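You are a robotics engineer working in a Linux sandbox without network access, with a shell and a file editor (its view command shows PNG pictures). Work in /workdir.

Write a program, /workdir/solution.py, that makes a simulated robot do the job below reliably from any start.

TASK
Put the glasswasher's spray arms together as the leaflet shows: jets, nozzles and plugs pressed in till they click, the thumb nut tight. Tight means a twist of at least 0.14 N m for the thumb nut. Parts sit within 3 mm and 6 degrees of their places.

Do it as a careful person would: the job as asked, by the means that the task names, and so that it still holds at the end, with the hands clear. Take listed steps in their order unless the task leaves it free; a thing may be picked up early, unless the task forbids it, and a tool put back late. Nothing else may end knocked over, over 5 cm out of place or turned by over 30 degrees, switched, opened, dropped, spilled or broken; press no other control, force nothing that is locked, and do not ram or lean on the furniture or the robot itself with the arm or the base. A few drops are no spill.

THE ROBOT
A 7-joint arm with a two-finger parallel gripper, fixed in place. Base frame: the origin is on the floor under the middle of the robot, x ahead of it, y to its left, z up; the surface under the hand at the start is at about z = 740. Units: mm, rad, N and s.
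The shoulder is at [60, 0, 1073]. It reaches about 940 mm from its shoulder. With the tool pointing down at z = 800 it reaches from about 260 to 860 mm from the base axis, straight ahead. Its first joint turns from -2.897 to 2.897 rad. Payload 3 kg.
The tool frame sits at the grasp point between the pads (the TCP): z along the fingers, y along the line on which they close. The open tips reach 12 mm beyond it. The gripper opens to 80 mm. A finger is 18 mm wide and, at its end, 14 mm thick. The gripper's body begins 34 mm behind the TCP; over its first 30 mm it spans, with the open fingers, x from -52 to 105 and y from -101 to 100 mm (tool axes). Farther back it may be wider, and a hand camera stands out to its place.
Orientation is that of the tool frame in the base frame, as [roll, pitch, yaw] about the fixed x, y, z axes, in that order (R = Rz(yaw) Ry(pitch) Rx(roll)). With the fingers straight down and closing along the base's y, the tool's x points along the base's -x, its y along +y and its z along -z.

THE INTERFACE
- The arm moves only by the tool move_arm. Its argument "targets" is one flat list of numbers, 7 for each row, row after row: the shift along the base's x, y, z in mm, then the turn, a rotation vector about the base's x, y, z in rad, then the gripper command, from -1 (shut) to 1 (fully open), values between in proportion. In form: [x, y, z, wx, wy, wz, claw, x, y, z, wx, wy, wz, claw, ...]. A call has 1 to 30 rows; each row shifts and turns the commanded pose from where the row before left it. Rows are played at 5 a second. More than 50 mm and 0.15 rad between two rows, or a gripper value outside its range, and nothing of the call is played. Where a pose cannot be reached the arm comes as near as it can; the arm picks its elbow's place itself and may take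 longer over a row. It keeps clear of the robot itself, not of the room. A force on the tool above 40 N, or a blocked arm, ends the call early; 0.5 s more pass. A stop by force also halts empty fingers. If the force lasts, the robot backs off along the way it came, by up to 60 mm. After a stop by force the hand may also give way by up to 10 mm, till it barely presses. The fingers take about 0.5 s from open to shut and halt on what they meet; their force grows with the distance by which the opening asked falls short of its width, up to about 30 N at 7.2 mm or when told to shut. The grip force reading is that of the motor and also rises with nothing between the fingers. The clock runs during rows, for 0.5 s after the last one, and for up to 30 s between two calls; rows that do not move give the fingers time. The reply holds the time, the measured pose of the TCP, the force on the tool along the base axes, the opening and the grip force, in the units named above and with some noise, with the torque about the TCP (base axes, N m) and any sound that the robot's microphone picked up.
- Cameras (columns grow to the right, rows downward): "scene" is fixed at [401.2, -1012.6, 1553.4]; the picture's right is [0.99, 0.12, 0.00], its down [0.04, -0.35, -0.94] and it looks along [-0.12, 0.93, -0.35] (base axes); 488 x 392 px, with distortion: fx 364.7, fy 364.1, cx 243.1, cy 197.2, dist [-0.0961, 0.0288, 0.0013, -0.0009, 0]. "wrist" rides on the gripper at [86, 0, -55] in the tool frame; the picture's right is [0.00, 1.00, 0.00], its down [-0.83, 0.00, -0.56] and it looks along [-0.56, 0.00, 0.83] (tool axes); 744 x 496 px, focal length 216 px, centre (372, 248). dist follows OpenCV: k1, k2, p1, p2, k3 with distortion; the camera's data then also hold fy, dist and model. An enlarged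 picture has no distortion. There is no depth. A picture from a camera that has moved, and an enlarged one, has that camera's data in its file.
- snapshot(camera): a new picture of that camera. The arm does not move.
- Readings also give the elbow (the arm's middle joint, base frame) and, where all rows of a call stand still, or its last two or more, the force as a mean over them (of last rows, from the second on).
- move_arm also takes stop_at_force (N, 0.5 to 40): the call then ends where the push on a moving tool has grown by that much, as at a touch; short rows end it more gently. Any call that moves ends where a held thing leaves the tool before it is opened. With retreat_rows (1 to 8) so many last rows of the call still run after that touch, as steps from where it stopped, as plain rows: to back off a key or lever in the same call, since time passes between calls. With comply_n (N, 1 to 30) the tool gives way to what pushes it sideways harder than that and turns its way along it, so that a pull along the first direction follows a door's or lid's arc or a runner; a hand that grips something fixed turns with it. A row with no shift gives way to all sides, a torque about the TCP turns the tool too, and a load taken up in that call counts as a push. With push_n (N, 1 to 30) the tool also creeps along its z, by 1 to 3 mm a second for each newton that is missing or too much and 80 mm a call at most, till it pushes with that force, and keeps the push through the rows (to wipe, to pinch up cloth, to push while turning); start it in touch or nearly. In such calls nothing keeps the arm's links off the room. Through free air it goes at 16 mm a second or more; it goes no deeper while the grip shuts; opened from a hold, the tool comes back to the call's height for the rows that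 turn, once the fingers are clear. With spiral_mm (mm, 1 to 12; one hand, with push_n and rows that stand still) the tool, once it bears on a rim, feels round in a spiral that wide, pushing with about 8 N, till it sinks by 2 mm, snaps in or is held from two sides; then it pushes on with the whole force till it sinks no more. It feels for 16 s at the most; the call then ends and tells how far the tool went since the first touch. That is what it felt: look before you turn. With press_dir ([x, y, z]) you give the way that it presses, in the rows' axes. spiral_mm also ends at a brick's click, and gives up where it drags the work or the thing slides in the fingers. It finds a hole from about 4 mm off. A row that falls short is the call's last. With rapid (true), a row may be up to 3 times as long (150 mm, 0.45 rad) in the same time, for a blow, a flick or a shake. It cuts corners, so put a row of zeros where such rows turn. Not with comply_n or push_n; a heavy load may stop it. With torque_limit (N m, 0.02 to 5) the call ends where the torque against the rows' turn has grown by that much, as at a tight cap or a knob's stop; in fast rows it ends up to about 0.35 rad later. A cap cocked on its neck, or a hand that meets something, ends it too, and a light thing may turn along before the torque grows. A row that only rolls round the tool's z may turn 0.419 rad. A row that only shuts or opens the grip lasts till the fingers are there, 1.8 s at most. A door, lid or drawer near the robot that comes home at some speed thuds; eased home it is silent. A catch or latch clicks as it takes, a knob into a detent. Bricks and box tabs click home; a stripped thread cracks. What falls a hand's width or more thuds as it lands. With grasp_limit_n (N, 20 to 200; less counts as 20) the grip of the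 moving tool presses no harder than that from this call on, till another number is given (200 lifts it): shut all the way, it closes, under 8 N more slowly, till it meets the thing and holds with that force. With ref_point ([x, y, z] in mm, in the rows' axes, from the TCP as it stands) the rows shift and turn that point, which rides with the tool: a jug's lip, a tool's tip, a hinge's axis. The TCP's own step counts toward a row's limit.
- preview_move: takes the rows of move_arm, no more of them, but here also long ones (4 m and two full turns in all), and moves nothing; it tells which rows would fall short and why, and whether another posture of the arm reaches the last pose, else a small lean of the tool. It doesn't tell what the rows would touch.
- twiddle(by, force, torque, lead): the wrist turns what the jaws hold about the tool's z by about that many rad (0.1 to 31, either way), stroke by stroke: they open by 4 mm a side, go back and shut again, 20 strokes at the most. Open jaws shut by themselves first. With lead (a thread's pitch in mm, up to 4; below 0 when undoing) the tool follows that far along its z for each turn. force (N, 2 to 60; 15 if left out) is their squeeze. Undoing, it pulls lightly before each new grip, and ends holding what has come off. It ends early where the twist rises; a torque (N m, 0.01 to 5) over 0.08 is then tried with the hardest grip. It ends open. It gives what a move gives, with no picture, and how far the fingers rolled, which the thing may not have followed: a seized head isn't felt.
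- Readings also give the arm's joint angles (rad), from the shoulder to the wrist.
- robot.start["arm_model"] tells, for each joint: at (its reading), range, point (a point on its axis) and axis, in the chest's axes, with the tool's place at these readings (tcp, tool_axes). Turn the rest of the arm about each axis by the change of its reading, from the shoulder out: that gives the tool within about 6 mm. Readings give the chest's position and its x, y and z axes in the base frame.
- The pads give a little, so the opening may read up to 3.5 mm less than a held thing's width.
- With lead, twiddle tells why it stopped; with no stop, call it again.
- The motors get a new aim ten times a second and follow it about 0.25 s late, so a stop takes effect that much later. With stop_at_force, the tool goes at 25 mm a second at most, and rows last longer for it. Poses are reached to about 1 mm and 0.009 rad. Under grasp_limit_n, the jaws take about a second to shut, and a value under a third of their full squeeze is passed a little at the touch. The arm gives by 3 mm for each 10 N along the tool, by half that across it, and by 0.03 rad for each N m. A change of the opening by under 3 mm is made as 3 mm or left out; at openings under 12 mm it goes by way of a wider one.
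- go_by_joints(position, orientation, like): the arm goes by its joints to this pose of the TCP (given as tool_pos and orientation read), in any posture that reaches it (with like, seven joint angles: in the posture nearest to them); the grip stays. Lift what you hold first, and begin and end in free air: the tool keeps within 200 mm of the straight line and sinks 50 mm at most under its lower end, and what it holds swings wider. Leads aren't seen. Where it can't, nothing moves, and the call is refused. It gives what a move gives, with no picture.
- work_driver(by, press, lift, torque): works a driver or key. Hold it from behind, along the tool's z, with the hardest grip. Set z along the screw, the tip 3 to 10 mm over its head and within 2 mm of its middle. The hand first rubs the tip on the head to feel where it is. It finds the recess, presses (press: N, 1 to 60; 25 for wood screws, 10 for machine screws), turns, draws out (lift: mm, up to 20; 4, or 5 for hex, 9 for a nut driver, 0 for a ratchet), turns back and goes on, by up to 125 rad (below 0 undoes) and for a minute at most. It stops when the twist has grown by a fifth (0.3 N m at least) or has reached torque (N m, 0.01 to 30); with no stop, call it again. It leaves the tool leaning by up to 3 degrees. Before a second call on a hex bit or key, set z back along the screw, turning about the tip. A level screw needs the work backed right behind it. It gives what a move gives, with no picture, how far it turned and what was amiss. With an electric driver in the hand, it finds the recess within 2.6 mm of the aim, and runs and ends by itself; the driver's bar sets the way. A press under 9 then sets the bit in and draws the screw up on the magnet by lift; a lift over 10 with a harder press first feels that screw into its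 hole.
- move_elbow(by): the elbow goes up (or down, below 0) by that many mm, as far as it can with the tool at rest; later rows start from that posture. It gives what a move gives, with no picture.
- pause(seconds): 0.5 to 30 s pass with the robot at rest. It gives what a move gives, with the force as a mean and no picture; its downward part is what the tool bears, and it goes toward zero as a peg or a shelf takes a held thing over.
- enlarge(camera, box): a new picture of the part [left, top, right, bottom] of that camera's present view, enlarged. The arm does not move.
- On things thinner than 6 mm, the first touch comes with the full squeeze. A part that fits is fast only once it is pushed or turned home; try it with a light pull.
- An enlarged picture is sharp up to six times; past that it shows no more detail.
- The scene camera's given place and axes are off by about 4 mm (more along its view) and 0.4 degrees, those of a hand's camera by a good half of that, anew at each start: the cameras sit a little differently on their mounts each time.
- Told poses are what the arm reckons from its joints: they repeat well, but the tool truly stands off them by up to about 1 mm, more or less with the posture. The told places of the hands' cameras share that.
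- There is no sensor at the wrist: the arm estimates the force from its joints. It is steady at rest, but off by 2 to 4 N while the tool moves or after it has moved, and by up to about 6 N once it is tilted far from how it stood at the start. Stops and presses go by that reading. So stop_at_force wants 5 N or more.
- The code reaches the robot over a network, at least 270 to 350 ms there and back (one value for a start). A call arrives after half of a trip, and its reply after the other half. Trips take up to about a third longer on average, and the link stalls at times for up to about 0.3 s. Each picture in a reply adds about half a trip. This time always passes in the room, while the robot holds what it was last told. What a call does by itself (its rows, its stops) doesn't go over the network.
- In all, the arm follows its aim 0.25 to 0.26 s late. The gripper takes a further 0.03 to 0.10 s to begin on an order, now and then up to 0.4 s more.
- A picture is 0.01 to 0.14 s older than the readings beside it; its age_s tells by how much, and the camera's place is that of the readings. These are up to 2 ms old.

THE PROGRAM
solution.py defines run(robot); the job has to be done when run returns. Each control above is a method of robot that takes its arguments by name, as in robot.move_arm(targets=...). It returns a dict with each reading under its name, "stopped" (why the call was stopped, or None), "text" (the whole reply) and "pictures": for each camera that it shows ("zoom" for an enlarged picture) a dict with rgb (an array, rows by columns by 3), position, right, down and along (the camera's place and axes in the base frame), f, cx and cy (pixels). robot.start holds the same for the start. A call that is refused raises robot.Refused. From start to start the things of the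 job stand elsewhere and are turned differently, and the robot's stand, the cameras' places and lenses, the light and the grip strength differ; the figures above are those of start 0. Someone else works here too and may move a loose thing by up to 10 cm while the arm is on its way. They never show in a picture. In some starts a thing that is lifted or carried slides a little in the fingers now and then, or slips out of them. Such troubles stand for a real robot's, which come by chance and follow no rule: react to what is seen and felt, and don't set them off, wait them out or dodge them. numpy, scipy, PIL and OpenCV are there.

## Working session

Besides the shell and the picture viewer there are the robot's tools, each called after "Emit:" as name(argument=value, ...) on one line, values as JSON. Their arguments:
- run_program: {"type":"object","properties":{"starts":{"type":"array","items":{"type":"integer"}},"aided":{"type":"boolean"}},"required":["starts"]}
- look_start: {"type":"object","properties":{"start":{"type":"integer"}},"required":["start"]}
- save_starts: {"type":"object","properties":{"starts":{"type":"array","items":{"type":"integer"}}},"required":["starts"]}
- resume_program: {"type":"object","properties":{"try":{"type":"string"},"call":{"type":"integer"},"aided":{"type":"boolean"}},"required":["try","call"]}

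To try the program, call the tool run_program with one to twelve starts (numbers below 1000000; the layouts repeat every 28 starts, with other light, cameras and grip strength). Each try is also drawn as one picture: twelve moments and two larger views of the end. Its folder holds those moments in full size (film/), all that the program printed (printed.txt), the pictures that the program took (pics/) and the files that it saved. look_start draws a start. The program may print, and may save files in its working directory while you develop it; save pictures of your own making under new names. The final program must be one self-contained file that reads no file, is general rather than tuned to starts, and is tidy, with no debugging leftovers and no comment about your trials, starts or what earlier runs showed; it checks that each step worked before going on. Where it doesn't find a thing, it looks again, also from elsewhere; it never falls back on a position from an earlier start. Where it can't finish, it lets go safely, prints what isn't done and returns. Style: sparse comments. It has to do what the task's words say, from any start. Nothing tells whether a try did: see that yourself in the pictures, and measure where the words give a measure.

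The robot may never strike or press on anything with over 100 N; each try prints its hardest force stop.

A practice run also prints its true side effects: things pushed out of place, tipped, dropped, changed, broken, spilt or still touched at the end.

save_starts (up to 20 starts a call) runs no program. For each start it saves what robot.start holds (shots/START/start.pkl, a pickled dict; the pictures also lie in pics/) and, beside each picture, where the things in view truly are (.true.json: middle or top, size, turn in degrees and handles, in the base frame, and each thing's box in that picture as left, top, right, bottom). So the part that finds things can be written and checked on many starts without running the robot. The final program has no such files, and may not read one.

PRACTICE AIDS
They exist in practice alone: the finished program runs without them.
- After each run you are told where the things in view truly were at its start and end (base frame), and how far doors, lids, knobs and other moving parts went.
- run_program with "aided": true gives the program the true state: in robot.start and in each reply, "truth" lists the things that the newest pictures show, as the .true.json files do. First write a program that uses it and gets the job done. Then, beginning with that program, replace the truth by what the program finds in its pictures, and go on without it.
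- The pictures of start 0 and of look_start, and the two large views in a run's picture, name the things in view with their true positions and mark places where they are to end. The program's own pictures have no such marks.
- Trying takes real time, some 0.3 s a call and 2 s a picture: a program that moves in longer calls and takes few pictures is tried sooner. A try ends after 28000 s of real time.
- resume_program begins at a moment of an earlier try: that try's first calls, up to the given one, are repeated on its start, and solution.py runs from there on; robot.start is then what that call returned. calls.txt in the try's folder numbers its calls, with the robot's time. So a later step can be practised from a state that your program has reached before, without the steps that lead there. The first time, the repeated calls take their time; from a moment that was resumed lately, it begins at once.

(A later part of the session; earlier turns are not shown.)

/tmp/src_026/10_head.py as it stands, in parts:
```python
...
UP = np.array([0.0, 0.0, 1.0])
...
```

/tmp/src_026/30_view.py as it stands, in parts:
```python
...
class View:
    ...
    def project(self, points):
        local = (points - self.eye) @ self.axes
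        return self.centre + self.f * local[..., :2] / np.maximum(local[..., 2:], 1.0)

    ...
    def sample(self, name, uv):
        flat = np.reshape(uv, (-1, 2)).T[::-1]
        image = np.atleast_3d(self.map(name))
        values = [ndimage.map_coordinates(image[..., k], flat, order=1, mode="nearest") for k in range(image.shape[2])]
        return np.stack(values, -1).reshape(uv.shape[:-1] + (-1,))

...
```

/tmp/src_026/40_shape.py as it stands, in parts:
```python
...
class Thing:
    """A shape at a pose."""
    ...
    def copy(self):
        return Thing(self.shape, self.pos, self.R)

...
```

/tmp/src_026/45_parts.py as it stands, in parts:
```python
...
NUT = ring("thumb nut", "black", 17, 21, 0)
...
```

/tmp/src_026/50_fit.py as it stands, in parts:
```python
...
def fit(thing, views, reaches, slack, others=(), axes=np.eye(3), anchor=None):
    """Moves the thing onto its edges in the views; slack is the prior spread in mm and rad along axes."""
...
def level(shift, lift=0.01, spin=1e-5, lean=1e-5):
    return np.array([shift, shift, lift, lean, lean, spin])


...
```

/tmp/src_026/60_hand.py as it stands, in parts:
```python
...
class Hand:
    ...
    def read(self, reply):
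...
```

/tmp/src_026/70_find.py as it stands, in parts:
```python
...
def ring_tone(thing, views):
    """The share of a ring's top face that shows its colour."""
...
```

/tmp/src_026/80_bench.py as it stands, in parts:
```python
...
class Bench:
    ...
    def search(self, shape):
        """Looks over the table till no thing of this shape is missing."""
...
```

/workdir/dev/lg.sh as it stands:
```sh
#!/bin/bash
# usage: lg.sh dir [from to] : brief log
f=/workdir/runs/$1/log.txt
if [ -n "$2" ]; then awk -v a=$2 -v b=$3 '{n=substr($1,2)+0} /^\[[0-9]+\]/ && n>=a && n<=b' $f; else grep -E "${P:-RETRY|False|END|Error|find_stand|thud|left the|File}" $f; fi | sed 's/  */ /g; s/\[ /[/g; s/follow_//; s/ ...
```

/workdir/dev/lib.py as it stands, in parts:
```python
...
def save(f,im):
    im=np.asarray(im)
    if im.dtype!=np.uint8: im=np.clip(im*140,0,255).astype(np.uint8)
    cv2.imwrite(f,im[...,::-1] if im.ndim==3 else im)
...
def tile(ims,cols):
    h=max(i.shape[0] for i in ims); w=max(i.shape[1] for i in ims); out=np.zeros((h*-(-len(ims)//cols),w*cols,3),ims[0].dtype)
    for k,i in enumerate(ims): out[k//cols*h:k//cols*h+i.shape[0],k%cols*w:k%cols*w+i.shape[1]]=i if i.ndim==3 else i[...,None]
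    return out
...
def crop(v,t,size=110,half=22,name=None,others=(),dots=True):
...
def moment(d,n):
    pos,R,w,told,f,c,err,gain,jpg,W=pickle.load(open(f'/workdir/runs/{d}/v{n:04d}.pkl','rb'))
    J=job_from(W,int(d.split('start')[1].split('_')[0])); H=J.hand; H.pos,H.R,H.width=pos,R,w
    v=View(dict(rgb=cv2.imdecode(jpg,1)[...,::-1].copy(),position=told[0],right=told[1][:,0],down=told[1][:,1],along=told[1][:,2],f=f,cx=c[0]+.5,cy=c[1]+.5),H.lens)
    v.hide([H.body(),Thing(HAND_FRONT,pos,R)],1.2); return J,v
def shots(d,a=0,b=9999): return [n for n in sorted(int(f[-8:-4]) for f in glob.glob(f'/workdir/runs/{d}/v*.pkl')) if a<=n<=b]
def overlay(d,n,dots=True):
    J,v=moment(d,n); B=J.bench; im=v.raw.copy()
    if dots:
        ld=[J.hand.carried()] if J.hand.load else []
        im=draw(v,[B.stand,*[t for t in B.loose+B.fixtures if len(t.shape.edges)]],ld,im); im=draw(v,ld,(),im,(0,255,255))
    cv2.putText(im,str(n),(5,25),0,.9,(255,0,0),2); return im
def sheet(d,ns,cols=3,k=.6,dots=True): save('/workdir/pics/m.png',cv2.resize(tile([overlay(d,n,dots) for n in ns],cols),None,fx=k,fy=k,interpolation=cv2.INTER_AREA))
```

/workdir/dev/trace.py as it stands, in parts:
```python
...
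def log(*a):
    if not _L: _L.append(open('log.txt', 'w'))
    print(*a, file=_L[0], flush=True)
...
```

```bash
cd /workdir && W=230 dev/lg.sh 026_start55 350 400; sed -n '/^\[35[6-9]\]/p;/^\[36[0-4]\]/p' runs/026_start55/full.txt; cat > /tmp/a.py <<'E'
exec(open('/workdir/dev/lib.py').read())
d='026_start55'; ns=shots(d,363,385); print(ns); sheet(d,ns[:6],3,.62)
E
python3 /tmp/a.py
```

```text
[354] loose: True d[0.05 -0.25 -0.43] a0.0 s1.00 
[356] loose: True d[0.11 -0.02 -0.13] a0.0 s1.00 
[360] take: w39.6 
[362] read: [250.9 632.9 943.5] F[-0.7 1.4 1.1] w0.0 the held thing left the tool; the commanded pose is now the measured o [heard: thud] 
[362] RETRY in bring: stopped on the way | [250.9 632.9 943.5] w0.0 the held thing left the tool; the commanded pose is now the measured one
[370] scan: [100.1 686.2 941.9] 170 new: [rinse arm [213.8 633.3 740.2] t0 s0.50] gone: [] 
[370] next_plan: clock 660.7 rinse arm [213.8 633.3 740.2] t0 s0.50 cost 0.39 w40 tilts 0/0 held [0. 0. 18.] lift 5.0 seat [0. 0.] at [336. 487. 827.] 
[374] loose: False d[0. 0. 0.] a0.0 s0.50 
[383] scan: [213.79 633.3 740.24] 260 new: [rinse arm [212.6 639.6 738.1] t0 s0.51] gone: [rinse arm [213.8 633.3 740.2] t0 s0.50] 
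[383] RETRY in take: the part is not where it was | [255.4 711.8 1087.1] w45.6 None
[391] scan: [212.62 639.65 738.12] 260 new: [rinse arm [211.8 638.8 738.2] t0 s0.51] gone: [rinse arm [212.6 639.6 738.1] t0 s0.51] 
[391] RETRY in next_plan: there is no way to take the rinse arm | [243.2 699.7 1041.1] w45.6 None
[399] scan: [211.8 638.83 738.17] 260 new: [rinse arm [208.2 637.6 737.8] t0 s0.49] gone: [rinse arm [211.8 638.8 738.2] t0 s0.51] 
[399] RETRY in next_plan: there is no way to take the rinse arm | [241.7 698.4 1041.9] w45.6 None
[357] 636.0 [ 99.6 686.5 757.5] F[-0.1  0.   0. ] M[-0.06  0.01  0.02] w46.2 
[358] 637.3 [ 99.9 686.6 757.6] F[ 0.   0.3 -0.2] M[-0.07  0.    0.03] w39.6 
[359] 638.9 [100.9 686.8 771.1] F[-1.4  1.2 -0.6] M[-0.22 -0.23 -0.1 ] w39.6 
[360] 640.4 [100.7 686.7 822.5] F[-0.5 -0.4 -1.2] M[-0.1   0.05 -0.18] w39.6 
[361] 642.6 [100.1 686.2 941.9] F[-1.1  0.4 -1. ] M[-0.12 -0.07 -0.01] w39.6 
[362] 644.4 [250.9 632.9 943.5] F[-0.7  1.4  1.1] M[-0.16  0.08  0.02] w0.0 the held thing left the tool; the comman
[363] 647.1 [ 95.  595.1 980.1] F[-0.4  0.1 -2.7] M[ 0.11 -0.01 -0.07] w0.0 
[364, 366, 368, 370, 374, 377, 379, 381, 383, 385]
```

View /workdir/pics/m.png

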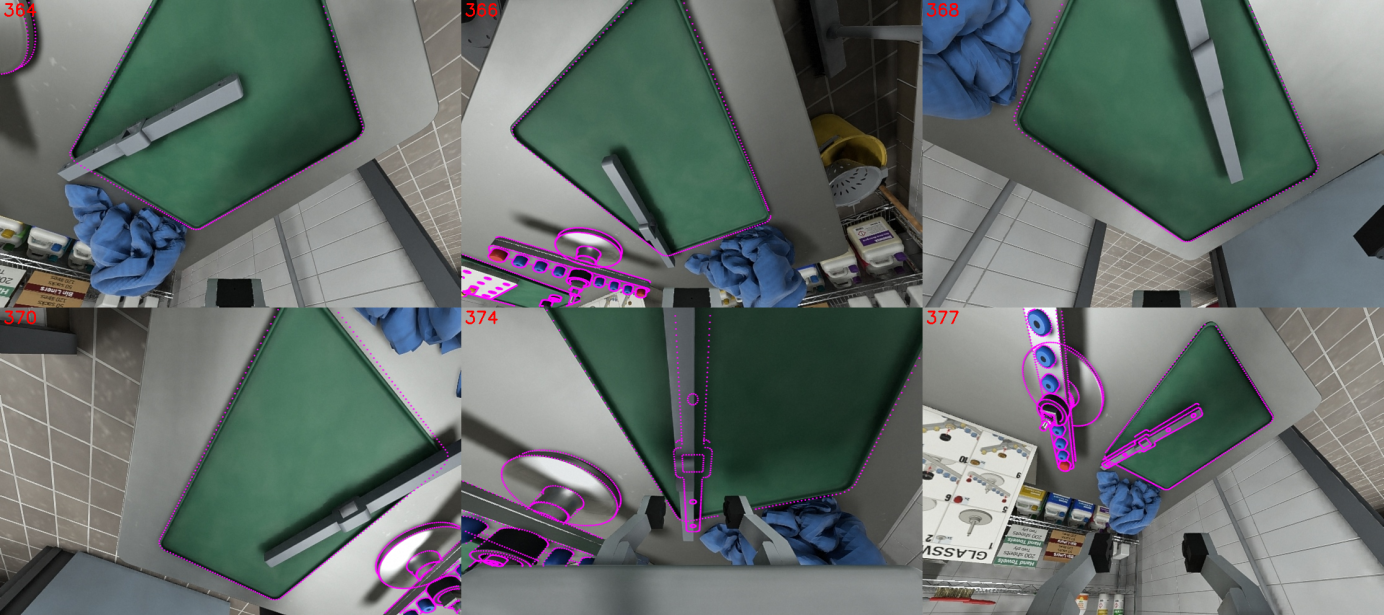

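```bash
cd /workdir && cat > /tmp/slips.py <<'E'
import glob,re,sys
tot=0;n=0
for d in sorted(glob.glob('/workdir/runs/0[12]*_start*')):
    if int(d.split('/')[-1][:3])<int(sys.argv[1]): continue
    try: L=open(d+'/log.txt').read().split('\n')
    except Exception: continue
    takes=sum(' take: w' in l for l in L); tot+=takes; out=[]
    plan=''
    for i,l in enumerate(L):
        if 'next_plan: ==' in l: plan=re.sub(r'.*clock [\d.]+ ','',l).split('[')[0]
        if 'left the tool' in l or 'slipped out' in l and 'left the tool' not in L[i-1]:
            nx=next((x for x in L[i:i+12] if 'scan:' in x and 'new: []' not in x),'')
            nx=re.sub(r' +',' ',nx.split('new:')[-1].split('gone')[0])[:120]
            out.append(f"   {l.split()[0]} {plan} at {re.search(r'\[ *-?[\d.]+ +-?[\d.]+ +-?[\d.]+ *\]',l).group(0)} -> {nx}"); n+=1
    if out: print(d.split('/')[-1],takes); print('\n'.join(out))
print(tot,n)
E
python3 /tmp/slips.py 15
```

```text
024_start40 23
   [30] bearing bush  at [527.3 476.4 894.5] ->  ['bearing bush [577.6 341.3 738.5] t0 s0.63'] 
   [30] bearing bush  at [527.3 476.4 894.5] ->  ['bearing bush [577.6 341.3 738.5] t0 s0.63'] 
024_start42 16
   [28] bearing bush  at [475.  600.2 917.1] ->  ['bearing bush [631.9 595.3 740.5] t0 s0.93'] 
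   [28] bearing bush  at [475.  600.2 917.1] ->  ['bearing bush [631.9 595.3 740.5] t0 s0.93'] 
   [91] wash arm  at [239.3 737.7 962.4] ->  ['wash arm [240. 738.4 743.6] t0 s0.88'] 
024_start46 24
   [311] wash jet  at [464.2 326.6 902. ] ->  ['wash jet [530. 142.9 752.4] t0 s0.96'] 
   [311] wash jet  at [464.2 326.6 902. ] ->  ['wash jet [530. 142.9 752.4] t0 s0.96'] 
024_start47 24
   [401] rinse arm  at [-297.7  601.4  801.9] ->  ['rinse arm [-317.3 603.2 743.2] t0 s0.99'] 
   [401] rinse arm  at [-297.7  601.4  801.9] ->  ['rinse arm [-317.3 603.2 743.2] t0 s0.99'] 
026_start55 12
   [362] rinse arm  at [250.9 632.9 943.5] ->  ['rinse arm [213.8 633.3 740.2] t0 s0.50'] 
   [362] rinse arm  at [250.9 632.9 943.5] ->  ['rinse arm [213.8 633.3 740.2] t0 s0.50'] 
026_start57 23
   [430] rinse nozzle  at [547.9 123.7 898.1] ->  ['rinse nozzle [568.8 215.8 757.2] t0 s0.97', 'rinse nozzle [482.9 193.3 752.7] t88 s0.96', 'rinse nozzle [602.4 179. 7
026_start59 21
   [380] arm spacer  at [746.  265.1 825.2] ->  ['arm spacer [741.2 272.4 743.9] t0 s0.94'] 
   [380] arm spacer  at [746.  265.1 825.2] ->  ['arm spacer [741.2 272.4 743.9] t0 s0.94'] 
026_start63 20
   [39] bearing bush  at [363.4 629.8 826.1] ->  ['bearing bush [367.2 630.1 743.2] t0 s0.91'] 
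   [39] bearing bush  at [363.4 629.8 826.1] ->  ['bearing bush [367.2 630.1 743.2] t0 s0.91'] 
   [82] wash arm  at [-117.5  587.7  949.9] ->  ['wash arm [-120. 588.6 743.2] t0 s0.88'] 
   [487] rinse nozzle  at [-123.8  528.7  896.5] ->  ['rinse nozzle [-91.5 592.4 761.5] t180 s0.97'] 
026_start65 19
   [235] wash jet  at [269.9 442.9 905.6] ->  ['wash jet [335. 367. 759.1] t0 s0.97', 'wash jet [269.9 445.2 766.1] t0 s0.97'] 
   [235] wash jet  at [269.9 442.9 905.6] ->  ['wash jet [335. 367. 759.1] t0 s0.97', 'wash jet [269.9 445.2 766.1] t0 s0.97'] 
565 20
```

```bash
cd /workdir && W=230 dev/lg.sh 026_start61 660 800 | head -50; cat > /tmp/a.py <<'E'
exec(open('/workdir/dev/lib.py').read())
d='026_start61'; ns=shots(d,690,790); print(ns); sheet(d,ns[-12:],4,.47)
E
python3 /tmp/a.py
```

```text
[669] scan: [297.31 536.04 739.3 ] 70 new: [] gone: [] 
[678] scan: [297.31 536.04 739.3 ] 170 new: [thumb nut [453.8 520.3 737.5] t0 s0.59] gone: [] 
[689] scan: [453.83 520.34 737.54] 70 new: [] gone: [thumb nut [453.8 520.3 737.5] t0 s0.59] 
[689] RETRY in next_plan: there is no way to take the thumb nut | [449.7 516.7 890.3] w41.3 None
[697] scan: [297.31 536.04 739.3 ] 170 new: [thumb nut [454. 520.5 737.4] t0 s0.62] gone: [] 
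[710] scan: [453.97 520.54 737.45] 70 new: [] gone: [thumb nut [454. 520.5 737.4] t0 s0.62] 
[710] RETRY in next_plan: there is no way to take the thumb nut | [449.6 516.8 890.3] w41.3 None
[718] scan: [297.31 536.04 739.3 ] 170 new: [thumb nut [453.4 519.7 738.2] t0 s0.60] gone: [] 
[729] scan: [453.39 519.7 738.21] 70 new: [] gone: [thumb nut [453.4 519.7 738.2] t0 s0.60] 
[729] RETRY in next_plan: there is no way to take the thumb nut | [448.9 515.5 890.6] w41.3 None
[737] scan: [297.31 536.04 739.3 ] 170 new: [thumb nut [453.5 520. 738.7] t0 s0.58] gone: [] 
[748] scan: [453.54 520.04 738.65] 70 new: [] gone: [thumb nut [453.5 520. 738.7] t0 s0.58] 
[748] RETRY in next_plan: there is no way to take the thumb nut | [448.8 516.5 890.7] w41.3 None
[756] scan: [297.31 536.04 739.3 ] 170 new: [thumb nut [453.9 520.2 737.6] t0 s0.55] gone: [] 
[767] scan: [453.88 520.23 737.61] 70 new: [] gone: [thumb nut [453.9 520.2 737.6] t0 s0.55] 
[767] RETRY in next_plan: there is no way to take the thumb nut | [449. 516.7 890.1] w41.3 None
[775] scan: [297.31 536.04 739.3 ] 170 new: [thumb nut [296.9 537.4 740.9] t0 s0.59] gone: [] 
[775] next_plan: clock 1472.0 thumb nut [296.9 537.4 740.9] t0 s0.59 cost 0.02 w34 tilts 0/0 held [0. 0. 16.] lift 0.7 seat [0. 0.] at [499. 552. 856.] 
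[778] loose: False d[0. 0. 0.] a0.0 s0.59 
[787] scan: [296.91 537.37 740.88] 130 new: [thumb nut [297.2 537.3 740.8] t0 s0.50] gone: [thumb nut [296.9 537.4 740.9] t0 s0.59] 
[787] RETRY in take: the part is not where it was | [326.6 627.8 886.1] w41.3 None
[787] next_plan: clock 1495.3 thumb nut [297.2 537.3 740.8] t0 s0.50 cost 0.03 w34 tilts 0/0 held [0. 0. 16.] lift 0.7 seat [0. 0.] at [499. 552. 856.] 
[790] loose: False d[0. 0. 0.] a0.0 s0.50 
[799] scan: [297.19 537.3 740.79] 130 new: [thumb nut [297.1 537.3 740.7] t0 s0.52] gone: [thumb nut [297.2 537.3 740.8] t0 s0.50] 
[799] RETRY in take: the part is not where it was | [326.6 627.6 886.2] w41.3 None
[799] next_plan: clock 1518.2 thumb nut [297.1 537.3 740.7] t0 s0.52 cost 0.04 w34 tilts 0/0 held [0. 0. 16.] lift 0.7 seat [0. 0.] at [499. 552. 856.] 
[691, 693, 695, 697, 700, 702, 706, 710, 712, 714, 716, 718, 721, 723, 725, 729, 731, 733, 735, 737, 740, 742, 744, 748, 750, 752, 754, 756, 759, 761, 763, 767, 769, 771, 773, 775, 778, 781, 783, 785, 787, 790]
```

View /workdir/pics/m.png

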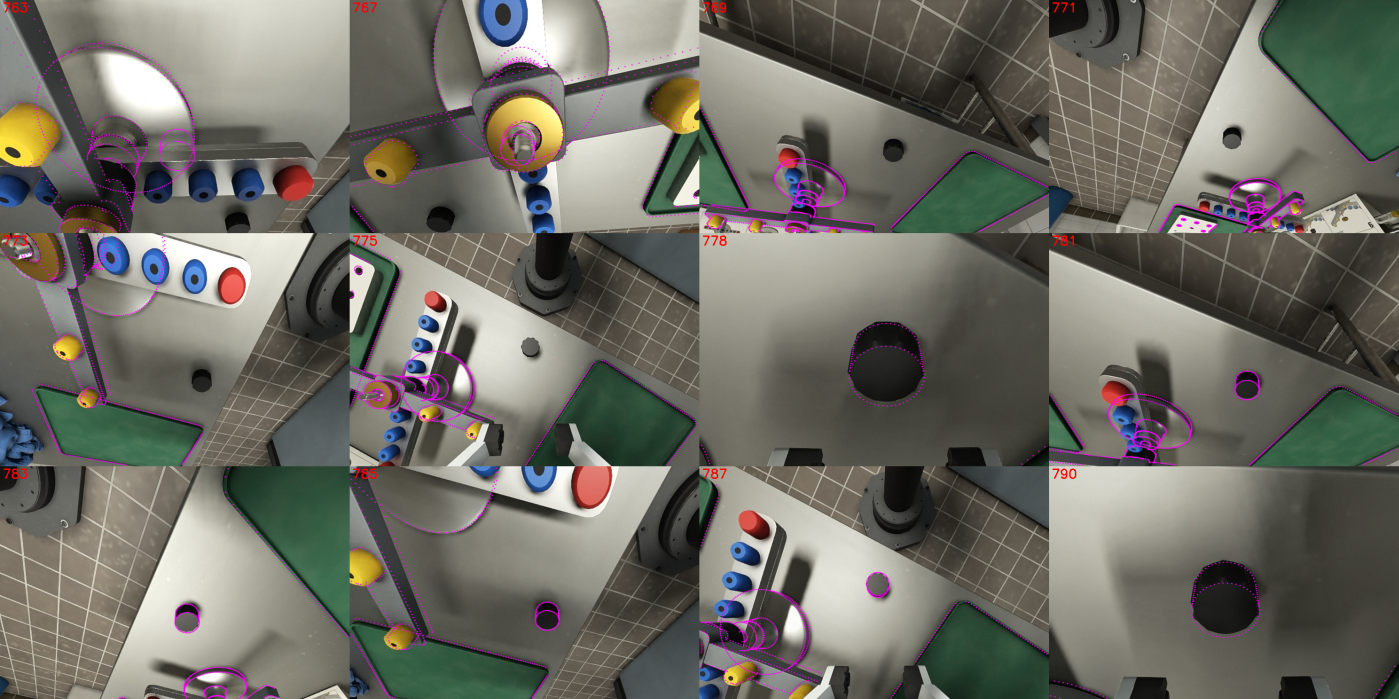

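```bash
cd /workdir && cat src/50_fit.py src/30_view.py; cat > /tmp/a.py <<'E'
exec(open('/workdir/dev/lib.py').read())
d='026_start61'; ns=shots(d,655,670); print(ns)
ims=[]
for n in ns+[778,790,802]:
    J,v=moment(d,n); t=Thing(NUT,[297.2,537.3,739.6])
    ims+= [crop(v,t,300,30,dots=False)]
ims2=[]
for n in ns+[778,790,802]:
    J,v=moment(d,n); t=Thing(NUT,[297.2,537.3,739.6])
    ims2+= [crop(v,t,300,30,name='black')]
save('pics/m.png',tile(ims[-5:]+ims[:5]+ims2[-5:],5))
E
python3 /tmp/a.py
```

```text
def visible_edges(thing, view, others=()):
    """World points, tangents and outward directions of the thing's edges that the view shows."""
    edges = thing.shape.edges
    rays = thing.local(view.eye) - edges[:, 0]
    facing = (edges[:, 2:] * rays[:, None]).sum(-1) > 0
    edges = edges[(facing[:, 0] != facing[:, 1]) | (thing.shape.creases & facing.any(1))]
    points = thing.world(edges[:, 0])
    inside = view.sees(points)
    edges, points = edges[inside], points[inside]
    if len(points):
        steps = np.array([2.5, 5, 8, 12, 17, 23, 30, 40, 52])
        march = points[:, None] + unit(view.eye - points)[:, None] * steps[:, None]
        clear = distance_to([thing, *others], march, 1.0).min(1) > -0.3
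        edges, points = edges[clear], points[clear]
    return points, edges[:, 1] @ thing.R.T, (edges[:, 2] + edges[:, 3]) @ thing.R.T


def match_edges(thing, view, reach, others=()):
    """For each shown edge: its point, the normal of its sight plane, the picture's offset (mm) and its weight."""
    points, tangents, outward = visible_edges(thing, view, others)
    if len(points) < 4:
        return np.zeros((0, 3)), np.zeros((0, 3)), np.zeros(0), np.zeros(0), np.zeros(0)
    normals = unit(np.cross(points - view.eye, tangents))
    normals *= np.where((normals * outward).sum(1) < 0, -1, 1)[:, None]
    uv, along = view.project(points), unit(view.project(points + 0.1 * tangents) - view.project(points))
    across = along[:, ::-1] * [1, -1]
    scale = ((view.project(points + 0.1 * normals) - uv) * across).sum(1) * 10
    across, scale = across * np.sign(scale)[:, None], np.abs(scale) + 1e-6
    span = np.maximum(reach * scale, 2.0)
    ticks = np.linspace(-1, 1, 2 * int(np.clip(span.mean(), 4, 16)) + 1)
    line = uv[:, None] + (span[:, None] * ticks)[..., None] * across[:, None]
    gap = (np.maximum(1.0, span * (ticks[1] - ticks[0]))[:, None] * across)[:, None]
    inner, outer = view.sample("rgb", line - gap), view.sample("rgb", line + gap)
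    contrast = norm(inner - outer) / (0.02 + 0.02 * norm(inner + outer))
    best = np.argmax(np.sqrt(np.maximum(contrast, 0)) * (1 - 0.4 * ticks ** 2), 1)
    rows, middle = np.arange(len(best)), np.clip(best, 1, len(ticks) - 2)
    a, b, c = (contrast[rows, middle + k] for k in (-1, 0, 1))
    shift = np.clip((c - a) / np.maximum(4 * b - 2 * a - 2 * c, 1e-6), -1, 1)
    offset = (ticks[middle] + shift * (ticks[1] - ticks[0])) * span / scale
    return points, normals, offset, ramp(b, 0.4, 1.2) * (best == middle), 1 / scale


def fit(thing, views, reaches, slack, others=(), axes=np.eye(3), anchor=None):
    """Moves the thing onto its edges in the views; slack is the prior spread in mm and rad along axes."""
    anchor = anchor or Thing(thing.shape, thing.pos, thing.R)
    turn = np.kron(np.eye(2), axes)
    prior = turn @ np.diag(1 / np.square(slack)) @ turn.T
    support = 0.0
    for reach in reaches:
        matches = [match_edges(thing, view, reach, others) for view in views]
        points, normals, offset, weight, pixel = (np.concatenate(m) for m in zip(*matches))
        if len(points) < 12:
            support = 0.0
            break
        jac = np.hstack([normals, np.cross(points - thing.pos, normals)])
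        drift = np.r_[thing.pos - anchor.pos, rotvec(thing.R @ anchor.R.T)]
        noise, step = np.hypot(0.15, 0.4 * pixel), np.zeros(6)
        for width in (reach / 2, reach / 4, reach / 6):
            w = weight / (1 + ((offset - jac @ step) / np.maximum(width, noise)) ** 2) ** 2 / (3 * noise) ** 2
            step = np.linalg.solve(jac.T * w @ jac + prior, jac.T @ (w * offset) - prior @ drift)
        thing.pos, thing.R = thing.pos + step[:3], rot(step[3:]) @ thing.R
        support = np.mean(weight * (np.abs(offset - jac @ step) < 0.35 + 0.8 * pixel))
    thing.support = support
    return thing


def level(shift, lift=0.01, spin=1e-5, lean=1e-5):
    return np.array([shift, shift, lift, lean, lean, spin])


def calibrate(lens, views, rack):
    """Finds the camera's mounting error from the rack as seen from several sides, each with its own arm error."""
    shifts = np.zeros((len(views), 3))
    spread = np.r_[level(20, 0.5, 0.2, 0.003), 1.0, 1.0, 1.0, 3.0, 3.0, 3.0, 1.0, np.full(shifts.size, 0.7)]
    prior, start = np.diag(1 / np.square(spread)), Thing(rack.shape, at_height(rack.pos, RACK_Z), rack.R)
    for reach in (12, 10, 8, 6, 5, 4, 3, 2, 1.5, 1, 1):
        rows = []
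        for view, own in zip(views, np.eye(len(views))):
            points, normals, offset, weight, pixel = match_edges(rack, view, reach)
            camera = [np.cross(points - view.eye, normals) @ view.axes / 200, normals @ view.axes]
            rows.append(np.column_stack([offset, weight, np.hypot(0.2, 0.3 * pixel), normals, np.cross(points - rack.pos, normals),
                                         -np.hstack(camera), pixel, -np.kron(own, normals)]))
        rows = np.vstack(rows)
        (offset, weight, noise), jac = rows[:, :3].T, rows[:, 3:]
        drift = np.r_[rack.pos - start.pos, rotvec(rack.R @ start.R.T), lens.error, 0, shifts.ravel()]
        step = np.zeros(len(drift))
        for width in (reach / 2, reach / 3, reach / 4):
            w = weight / (1 + ((offset - jac @ step) / np.maximum(width, 1.5 * noise)) ** 2) ** 2 / (6 * noise) ** 2
            step = np.linalg.solve(jac.T * w @ jac + prior, jac.T @ (w * offset) - prior @ drift)
        rack.pos, rack.R, lens.error = rack.pos + step[:3], rot(step[3:6]) @ rack.R, lens.error + step[6:12]
        shifts += step[13:].reshape(-1, 3)
        for view, shift in zip(views, shifts):
            view.mount(lens.error, shift)
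    rack.support = np.mean(weight * (np.abs(offset - jac @ step) < 2 * noise))


class Lens:
    """What is learned about the wrist camera: its colour cast and its mounting error."""

    def __init__(self):
        self.gain = np.ones(3, np.float32)
        self.error = np.zeros(6)


class View:
    """A wrist picture with its calibrated geometry and its colour maps."""

    def __init__(self, picture, lens):
        self.lens, self.raw, self.maps = lens, np.asarray(picture["rgb"]), {}
        told = np.column_stack([picture["right"], picture["down"], picture["along"]])
        self.told = np.array(picture["position"], float), Rotation.from_matrix(told).as_matrix()
        self.f, self.centre = picture["f"], np.array([picture["cx"], picture["cy"]]) - 0.5
        self.size = np.array(self.raw.shape[1::-1])
        self.blocked = np.zeros(self.raw.shape[:2], np.uint8)
        self.mount(lens.error)

    def mount(self, error, shift=0.0):
        self.eye = self.told[0] + self.told[1] @ error[3:] + shift
        self.axes = self.told[1] @ rot(error[:3] / 200)

    def depth(self, points):
        return (points - self.eye) @ self.axes[:, 2]

    def project(self, points):
        local = (points - self.eye) @ self.axes
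        return self.centre + self.f * local[..., :2] / np.maximum(local[..., 2:], 1.0)

    def sees(self, points):
        uv = self.project(points)
        inside = ((uv > 2) & (uv < self.size - 3)).all(-1)
        cell = np.clip(uv, 0, self.size - 1).astype(int)
        return inside & (self.blocked[cell[..., 1], cell[..., 0]] == 0)

    def hide(self, things, margin):
        for thing in things:
            for block in thing.shape.blocks + margin * np.array([0, 0, 0, 1, 1, 1, 0]):
                outline = self.project(thing.world(skin([block], 6.0 if block[6] else 1000.0)))
                cv2.fillConvexPoly(self.blocked, cv2.convexHull(np.clip(outline, -30000, 30000).astype(np.int32)), 1)

    def map(self, name):
        if name not in self.maps:
            if name == "rgb":
                gain = self.lens.gain
                self.maps[name] = cv2.GaussianBlur(np.minimum(self.raw * gain, 255 * gain.min()), (0, 0), 0.8)
            elif name == "free":
                self.maps[name] = (self.blocked == 0).astype(np.float32)
            else:
                self.maps[name] = COLOUR_MAPS[name](*np.moveaxis(self.map("rgb"), -1, 0)).astype(np.float32)
        return self.maps[name]

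    def sample(self, name, uv):
        flat = np.reshape(uv, (-1, 2)).T[::-1]
        image = np.atleast_3d(self.map(name))
        values = [ndimage.map_coordinates(image[..., k], flat, order=1, mode="nearest") for k in range(image.shape[2])]
        return np.stack(values, -1).reshape(uv.shape[:-1] + (-1,))

    def flatten(self, name, grid, z):
        """The named map as it lies on the level plane z."""
        plane = np.column_stack([grid.step * grid.axes[:, 0], grid.step * grid.axes[:, 1],
                                 at_height(grid.corner, z) - self.eye])
        inner = np.array([[self.f, 0, self.centre[0]], [0, self.f, self.centre[1]], [0, 0, 1]])
        flat = cv2.warpPerspective(self.map(name), inner @ self.axes.T @ plane, grid.shape[::-1],
                                   flags=cv2.INTER_LINEAR | cv2.WARP_INVERSE_MAP)
        along = self.axes[:, 2] @ plane
        behind = along[0] * np.arange(grid.shape[1]) + along[1] * np.arange(grid.shape[0])[:, None] + along[2] < 1
        flat[behind] = 0
        return flat


class Grid:
    """A level raster round a middle, for flattened pictures."""

    def __init__(self, middle, half, step, yaw=0.0):
        half = np.broadcast_to(half, 2)
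        self.step, self.axes, self.yaw = step, rot_z(yaw), yaw
        self.corner = at_height(middle, 0) - self.axes[:, :2] @ half
        self.shape = tuple(int(2 * h / step) + 1 for h in half[::-1])

    def world(self, cell, z):
        return self.corner + self.step * np.asarray(cell, float) @ self.axes[:, :2].T + np.multiply.outer(z, UP)

    def cell(self, points):
        return (points - self.corner) @ self.axes[:, :2] / self.step


def ramp(x, low, high):
    return np.clip((x - low) / (high - low), 0, 1)


COLOUR_MAPS = {
    "grey": lambda r, g, b: (r + g + b) / 3,
    "white": lambda r, g, b: ramp(np.minimum(np.minimum(r, g), b), 0.55, 0.85),
    "black": lambda r, g, b: ramp(np.maximum(np.maximum(r, g), b), 0.85, 0.6) * ramp(np.ptp([r, g, b], axis=0) / (g + 0.2), 0.22, 0.12),
    "green": lambda r, g, b: ramp((g - r) / (g + 0.1), 0.12, 0.28) * ramp((g - b) / (g + 0.1), 0.0, 0.1),
    "blue": lambda r, g, b: np.maximum(b - np.maximum(r, g), 0) * 3,
    "red": lambda r, g, b: np.maximum(r - g - np.abs(g - b) - 0.03, 0) * 2,
    "yellow": lambda r, g, b: np.maximum(np.minimum(r, g) - b - 0.2 * np.maximum(r - g, 0) - 0.03, 0) * 2.5,
}


[655, 662, 664, 666, 669]Traceback (most recent call last):
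  File "/tmp/a.py", line 5, in <module>
    J,v=moment(d,n); t=Thing(NUT,[297.2,537.3,739.6])
        ~~~~~~^^^^^
  File "<string>", line 87, in moment
FileNotFoundError: [Errno 2] No such file or directory: '/workdir/runs/026_start61/v0802.pkl'
```

View /workdir/pics/m.png

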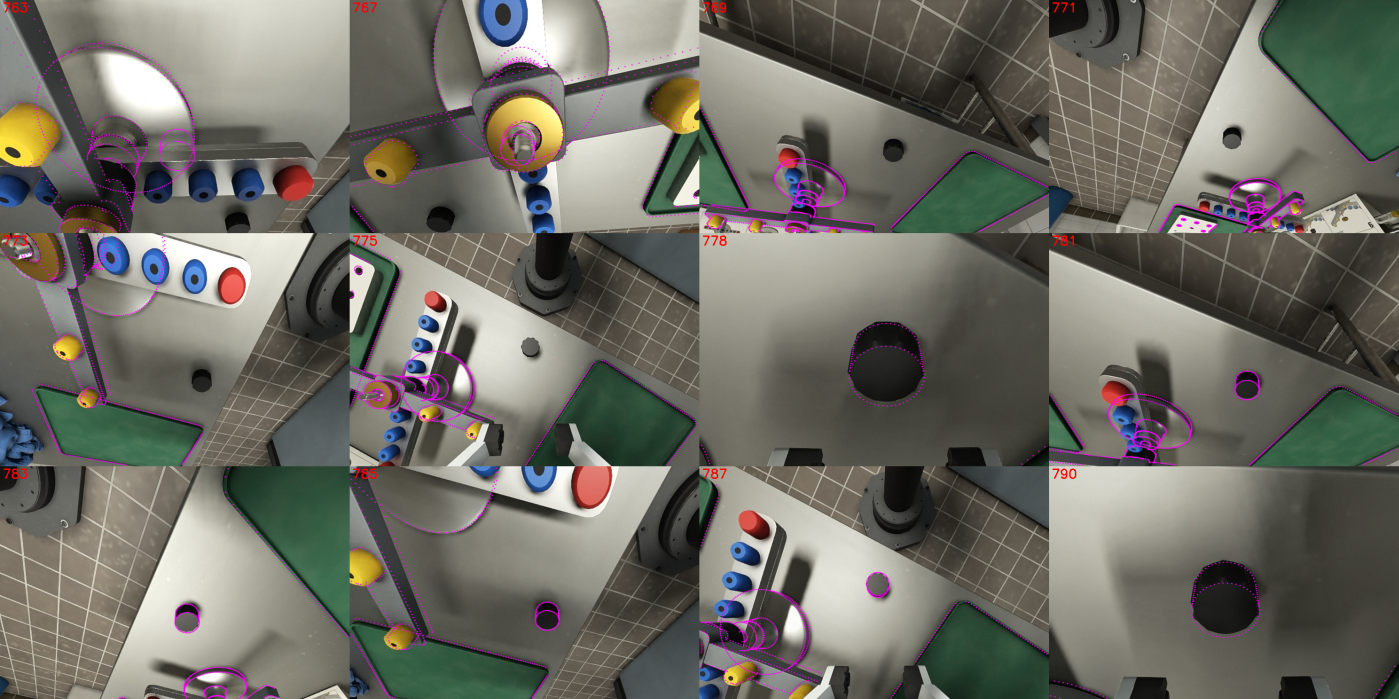

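```bash
cd /workdir && cat > /tmp/a.py <<'E'
exec(open('/workdir/dev/lib.py').read())
d='026_start61'; ns=[662,664,666,669,778,790]
ims=[];ims2=[]
for n in ns:
    J,v=moment(d,n); t=Thing(NUT,[297.2,537.3,739.6])
    ims+= [crop(v,t,260,28,dots=False)]; ims2+= [crop(v,t,260,28,name='black')]
    tr=fit(t.copy(),[v],(5,3,2,1.5,1,1),level(5,.7)); print(n,tr.pos,tr.support,ring_tone(t,[v]), v.sample('rgb',v.project(t.pos+21*UP)))
save('pics/m.png',tile(ims+ims2,6))
E
python3 /tmp/a.py; cat src/40_shape.py
```

```text
662 [297.18 537.57 739.65] 0.6597938 1.0 [0.28 0.28 0.27]
664 [297.52 537.11 739.63] 0.68367344 0.12479753 [0.83 0.81 0.8 ]
666 [296.49 537.56 739.65] 0.67346936 1.0 [0.28 0.28 0.27]
669 [297.93 536.36 739.55] 0.74725276 0.0 [1.03 1.   1.  ]
778 [296.55 535.56 739.59] 0.6206048 1.0 [0.3  0.29 0.29]
790 [296.5  535.77 739.66] 0.50731695 1.0 [0.26 0.25 0.25]
class Shape:
    """A rigid form as rounded blocks (for contact and hiding) and edge elements (for seeing)."""

    def __init__(self, spacing=3.0):
        self.spacing, self.colour, self.profile, self.close = spacing, None, None, self
        self.blocks = np.zeros((0, 7))
        self.edges = np.zeros((0, 4, 3))
        self.creases = np.zeros(0, bool)

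    def block(self, half, radius, low, high, at=(0, 0)):
        half = np.broadcast_to(half, 2)
        self.blocks = np.vstack([self.blocks, [*at, (low + high) / 2, *half, (high - low) / 2, radius]])
        return self

    def _add(self, points, tangents, first, second, crease):
        rows = np.stack(np.broadcast_arrays(points, tangents, first, second), -2).reshape(-1, 4, 3)
        self.edges = np.concatenate([self.edges, rows])
        self.creases = np.r_[self.creases, np.full(len(rows), crease)]

    def _loop(self, core, radius, at):
        count = max(4, int(np.pi * radius / 2 / self.spacing + 0.5)) if radius else 0
        points, normals = [], []
        for k, signs in enumerate([(1, 1), (-1, 1), (-1, -1), (1, -1)]):
            corner = np.r_[np.multiply(core, signs) + at, 0]
            arc = heading((k + (np.arange(count) + 0.5) / max(count, 1)) * np.pi / 2)
            out, length = heading((k + 1) * np.pi / 2), 2 * core[k % 2]
            steps = int(length / self.spacing + 0.5)
            run = np.outer((np.arange(steps) + 0.5) * length / max(steps, 1), np.cross(UP, out))
            points += [corner + radius * arc, corner + radius * out + run]
            normals += [arc, np.tile(out, (steps, 1))]
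        return np.vstack(points), np.vstack(normals)

    def sweep(self, profile, core=(0, 0), creases=(), at=(0, 0)):
        """Edges of a (radius, height) profile, bottom to top, swept round a rectangle or a point."""
        profile = np.array(profile, float)
        steps = unit(np.diff(profile, axis=0))
        faces = np.vstack([[0, -1], steps[:, ::-1] * [1, -1], [0, 1]])
        for k, (radius, height) in enumerate(profile):
            a, b = faces[k], faces[k + 1]
            if a[0] * b[1] - a[1] * b[0] > 1e-6:
                points, out = self._loop(core, radius, at)
                self._add(points + height * UP, np.cross(UP, out), a[0] * out + a[1] * UP,
                          b[0] * out + b[1] * UP, k in creases)
        if not any(core):
            angles = np.arange(48) * np.pi / 24
            out = heading(angles)
            for start, end, step, face in zip(profile, profile[1:], steps, faces[1:]):
                count = int(norm(end - start) / self.spacing + 0.5) if step[1] > 0.5 else 0
                for radius, height in start + np.outer((np.arange(count) + 0.5) / max(count, 1), end - start):
                    sides = [face[0] * heading(angles + d) + face[1] * UP for d in (-np.pi / 48, np.pi / 48)]
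                    self._add(radius * out + height * UP + np.r_[at, 0], step[0] * out + step[1] * UP, *sides, False)
        return self

    def hole(self, radius, height, core=(0, 0), at=(0, 0)):
        points, out = self._loop(core, radius, at)
        self._add(points + height * UP, np.cross(UP, out), UP, -out, True)
        return self

    def keep(self, wanted):
        chosen = wanted(self.edges[:, 0])
        self.edges, self.creases = self.edges[chosen], self.creases[chosen]
        return self


class Thing:
    """A shape at a pose."""

    def __init__(self, shape, pos, R=None):
        self.shape, self.pos = shape, np.array(pos, float)
        self.R = np.eye(3) if R is None else np.array(R)
        self.support, self.views = 0.0, []

    @property
    def axis(self):
        return self.R[:, 2]

    @property
    def yaw(self):
        return bearing(self.R[:, 0])

    def world(self, local):
        return self.pos + np.asarray(local, float) @ self.R.T

    def local(self, points):
        return (points - self.pos) @ self.R

    def moved(self, pos, R):
        return Thing(self.shape, pos + R @ self.pos, R @ self.R)

    def copy(self):
        return Thing(self.shape, self.pos, self.R)

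    def corners(self, margin=0.0):
        signs = np.array([[x, y, z] for x in (-1, 1) for y in (-1, 1) for z in (-1, 1)])
        blocks = self.shape.blocks[:, None]
        return self.world(blocks[..., :3] + signs * (blocks[..., 3:6] + margin)).reshape(-1, 3)

    def distance(self, points):
        local = self.local(points).astype(np.float32)
        best = np.full(local.shape[:-1], np.inf, np.float32)
        for x, y, z, hx, hy, hz, radius in self.shape.blocks.tolist():
            dx, dy = np.abs(local[..., 0] - x) - (hx - radius), np.abs(local[..., 1] - y) - (hy - radius)
            side = np.hypot(np.maximum(dx, 0), np.maximum(dy, 0)) + np.minimum(np.maximum(dx, dy), 0) - radius
            dz = np.abs(local[..., 2] - z) - hz
            best = np.minimum(best, np.hypot(np.maximum(side, 0), np.maximum(dz, 0))
                              + np.minimum(np.maximum(side, dz), 0))
        return best


def merged(parts):
    """One shape from things that stand square to its axes."""
    shape = Shape()
    for part in parts:
        blocks, edges = part.shape.blocks.copy(), part.shape.edges @ part.R.T
        blocks[:, :3], blocks[:, 3:6] = part.world(blocks[:, :3]), blocks[:, 3:6] @ np.abs(part.R.T)
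        edges[:, 0] += part.pos
        shape.blocks, shape.edges = np.vstack([shape.blocks, blocks]), np.concatenate([shape.edges, edges])
        shape.creases = np.r_[shape.creases, part.shape.creases]
    return shape


def distance_to(things, points, cap):
    """Signed distance from each point to the nearest thing, up to cap."""
    flat = points.reshape(-1, 3)
    best = np.full(len(flat), cap, np.float32)
    low, high = flat.min(0, initial=1e9), flat.max(0, initial=-1e9)
    for thing in things:
        corners = thing.corners()
        start, end = corners.min(0) - cap, corners.max(0) + cap
        if (start < high).all() and (end > low).all():
            near = np.flatnonzero(flat[:, 2] < end[2])
            near = near[((flat[near] > start) & (flat[near] < end)).all(1)]
            best[near] = np.minimum(best[near], thing.distance(flat[near]))
    return best.reshape(points.shape[:-1])


def skin(blocks, spacing):
    """Points over the surface of rounded blocks."""
    found = []
    for *middle, hx, hy, hz, radius in blocks:
        half = np.array([hx, hy, hz])
        lines = [np.linspace(-h, h, int(np.ceil(2 * h / spacing)) + 1) for h in half]
        points = np.stack(np.meshgrid(*lines), -1).reshape(-1, 3)
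        points = points[(np.abs(points) > half - 1e-6).any(1)]
        core = np.clip(points[:, :2], radius - half[:2], half[:2] - radius)
        out = points[:, :2] - core
        points[:, :2] = core + unit(out) * np.minimum(norm(out), radius)[:, None]
        found.append(points + middle)
    return np.vstack(found)
```

View /workdir/pics/m.png

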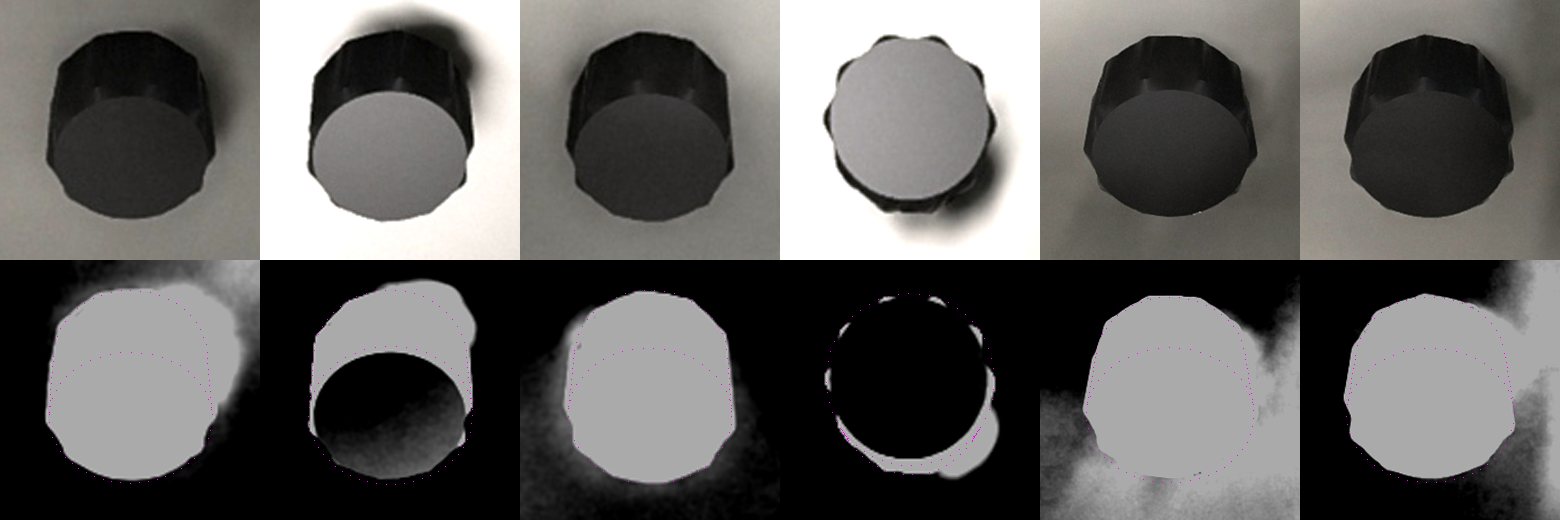

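```bash
cd /workdir && sed -n 2,21p runs/026_start63/log.txt | cut -c1-120 | grep nozzle; P="next_plan|RETRY|END|scan|thud" W=300 dev/lg.sh 026_start63 | awk '{n=substr($1,2)+0} n>440' | head -14; echo; sed -n 2,21p runs/026_start65/log.txt | cut -c1-120 | grep jet;  P="next_plan|RETRY|END|scan|thud" W=330 dev/lg.sh 026_start65 | awk '{n=substr($1,2)+0} n>200' | head -20; cat > /tmp/a.py <<'E'
exec(open('/workdir/dev/lib.py').read())
ims=[]
d='026_start63'; ns=shots(d,560,640); print(ns); ims+=[overlay(d,n) for n in ns[-3:]]
d='026_start65'; ns=shots(d,236,262); print(ns); ims+=[overlay(d,n) for n in (ns[1],ns[4],ns[-2])]
save('pics/m.png',cv2.resize(tile(ims,3),None,fx=.65,fy=.65,interpolation=cv2.INTER_AREA))
E
python3 /tmp/a.py
```

```text
  rinse nozzle [508.3 498.1 757.2] t0 s0.96
  rinse nozzle [438.9 427.9 752.8] t93 s0.94
  rinse nozzle [479.8 425.8 752.8] t90 s0.93
  rinse nozzle [527.5 424.4 752.7] t89 s0.92 (22s)
[450] next_plan: clock 828.1 rinse arm [-216.9 587. 743.7] t0 s0.92 cost 0.21 w40 tilts 0/0 held [0. 0. 16.] lift 5.0 seat [0. 0.] at [156. 542. 827.] 
[475] next_plan: clock 867.3 nozzle [527.5 424.4 752.7] t89 s0.92 cost 2.05 w28 tilts 0/0 held [2. 5. 11.] lift 0.8 seat None at [-128. 525. 752.] (10s)
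[487] read: [-123.8 528.7 896.5] F[0.1 -0.4 0.4] w0.0 stopped in row 3: the held thing left the tool; the commanded pose is [heard: thud] 
[489] RETRY in set_down: the part slipped out | [-124. 527.7 783.5] w0.0 None
[499] scan: [-123.9 528.2 922.2] 170 new: [nozzle [-91.5 592.4 761.5] t180 s0.97] gone: [] 
[499] next_plan: clock 928.5 nozzle [-91.5 592.4 761.5] t180 s0.97 cost 1.17 w17 tilts -30/46 held [-4. 0. 3.] lift 0.8 seat None at [-128. 525. 755.] (15s)
[528] scan: [-127.81 525.34 755.18] 70 new: [nozzle [-130.8 528.2 752.3] t90 s0.94] gone: [] 
[528] next_plan: clock 1000.1 nozzle [-130.8 528.2 752.3] t90 s0.94 cost 1.43 w17 tilts -14/76 held [-13. 0. 11.] lift 1.0 seat [-0. -65.] at [189. 486. 844.] 
[564] next_plan: clock 1065.6 nozzle [508.3 498.1 757.2] t0 s0.96 cost 0.05 w17 tilts 0/0 held [0. 0. 16.] lift 1.0 seat [0. 65.] at [122. 598. 844.] (47s)
[602] scan: [438.93 427.91 752.81] 70 new: [nozzle [479.9 425.3 752. ] t89 s0.95, nozzle [439.1 427.6 752.1] t91 s0.95] gone: [nozzle [438.9 427.9 752.8] t93 s0.94, nozzle [479.8 425.8 752.8] t90 s0.93] 
[602] RETRY in next_plan: there is no way to take the nozzle | [487.8 495.4 829. ] w0.0 None
[612] scan: [479.91 425.26 751.96] 70 new: [nozzle [479.9 425.4 752.3] t90 s0.94, nozzle [439.1 427.7 752.3] t91 s0.93] gone: [nozzle [479.9 425.3 752. ] t89 s0.95, nozzle [439.1 427.6 752.1] t91 s0.95] 
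[612] RETRY in next_plan: there is no way to take the nozzle | [531.8 489.8 828.9] w0.0 None
[622] scan: [479.85 425.39 752.31] 70 new: [nozzle [479.9 425.4 752.3] t90 s0.94, nozzle [439.1 427.8 752.2] t91 s0.94] gone: [nozzle [479.9 425.4 752.3] t90 s0.94, nozzle [439.1 427.7 752.3] t91 s0.93] 

  wash jet [194.2 688.5 748.4] t0 s0.97
  wash jet [194.  637.7 748.4] t0 s0.97
  wash jet [251.1 744.2 755.4] t180 s0.97
  wash jet [335.3 367.2 759.2] t0 s0.97
  wash jet [314.2 411.1 757. ] t0 s0.96
  wash jet [241.  568.8 752.3] t0 s0.96
[224] next_plan: clock 433.0 jet [314.2 411.1 757. ] t0 s0.96 cost 0.55 w21 tilts 12/12 held [-4. 0. 16.] lift 1.0 seat [-40. 0.] at [74. 511. 808.] 
[235] read: [269.9 442.9 905.6] F[-1.6 -1. -1.1] w0.0 the held thing left the tool; the commanded pose is now the measured o [heard: thud] 
[235] RETRY in bring: stopped on the way | [269.9 442.9 905.6] w0.0 the held thing left the tool; the commanded pose is now the measured one
[243] scan: [313.2 409.2 908.2] 170 new: [jet [335. 367. 759.1] t0 s0.97, jet [269.9 445.2 766.1] t0 s0.97] gone: [jet [335.3 367.2 759.2] t0 s0.97] 
[243] next_plan: clock 473.8 jet [269.9 445.2 766.1] t0 s0.97 cost 0.48 w21 tilts 12/12 held [-1. 0. 14.] lift 3.0 seat [-40. 0.] at [74. 511. 808.] 
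[257] scan: [270.03 444.79 766.03] 130 new: [jet [335.2 366.9 759.1] t0 s0.97, jet [324.3 426.4 767.2] t90 s0.96, plug [226.8 405. 750.7] t3 s0.97, nozzle [364.1 455.9 756.9] t0 s0.96, nozzle [364.2 410.9 756.9] t0 s0.96, nozzle [367.1 380.1 751.5] t89 s0.94] gone: [plug [227.4 405.2 752.1] t0 s0.97, nozzle [364. 456. 756.9] t0 
[257] RETRY in take: the part is not where it was | [312.3 564.9 908.6] w26.9 None
[257] next_plan: clock 505.6 jet [324.3 426.4 767.2] t90 s0.96 cost 1.96 w21 tilts -15/-15 held [6. 0. 6.] lift 0.8 seat None at [-131. 524. 750.] (5s)
[288] scan: [-130.73 523.92 749.69] 70 new: [jet [-129.7 525.5 749.1] t91 s0.93] gone: [] 
[288] next_plan: clock 579.1 jet [-129.7 525.5 749.1] t91 s0.93 cost 1.91 w21 tilts -14/-15 held [6. 0. 6.] lift 0.8 seat None at [-131. 524. 750.] (5s)
[319] scan: [-130.79 523.7 749.69] 70 new: [jet [-130.6 522.5 749.4] t90 s0.94] gone: [] 
[319] next_plan: clock 645.9 jet [-130.6 522.5 749.4] t90 s0.94 cost 1.91 w21 tilts -15/-15 held [6. 0. 6.] lift 0.8 seat None at [-131. 524. 750.] (5s)
[350] scan: [-130.79 523.7 749.69] 70 new: [jet [-131.2 522.8 749.4] t91 s0.94] gone: [] 
[350] next_plan: clock 713.4 jet [-131.2 522.8 749.4] t91 s0.94 cost 1.91 w21 tilts -14/-15 held [6. 0. 6.] lift 0.8 seat None at [-131. 524. 750.] (6s)
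[381] scan: [-130.79 523.7 749.69] 70 new: [jet [-129.9 524.2 748.9] t90 s0.94] gone: [] 
[381] next_plan: clock 780.7 jet [-129.9 524.2 748.9] t90 s0.94 cost 1.91 w21 tilts -15/-15 held [6. 0. 6.] lift 0.8 seat None at [-131. 524. 750.] (5s)
[412] scan: [-130.79 523.7 749.69] 70 new: [jet [-130.5 524.1 749.3] t90 s0.94] gone: [] 
[412] next_plan: clock 847.9 jet [-130.5 524.1 749.3] t90 s0.94 cost 1.91 w21 tilts -15/-15 held [6. 0. 6.] lift 0.8 seat None at [-131. 524. 750.] (5s)
[443] scan: [-130.79 523.7 749.69] 70 new: [jet [-131.3 522.3 749.3] t90 s0.94] gone: [] 
[443] next_plan: clock 914.2 jet [-131.3 522.3 749.3] t90 s0.94 cost 1.91 w21 tilts -15/-15 held [6. 0. 6.] lift 0.8 seat None at [-131. 524. 750.] (5s)
[567, 569, 575, 578, 585, 596, 598, 600, 602, 606, 608, 610, 612, 616, 618, 620, 622, 626, 628, 630, 632, 636, 638, 640]
[237, 239, 241, 243, 246, 248, 251, 253, 255, 257, 260, 262]
```

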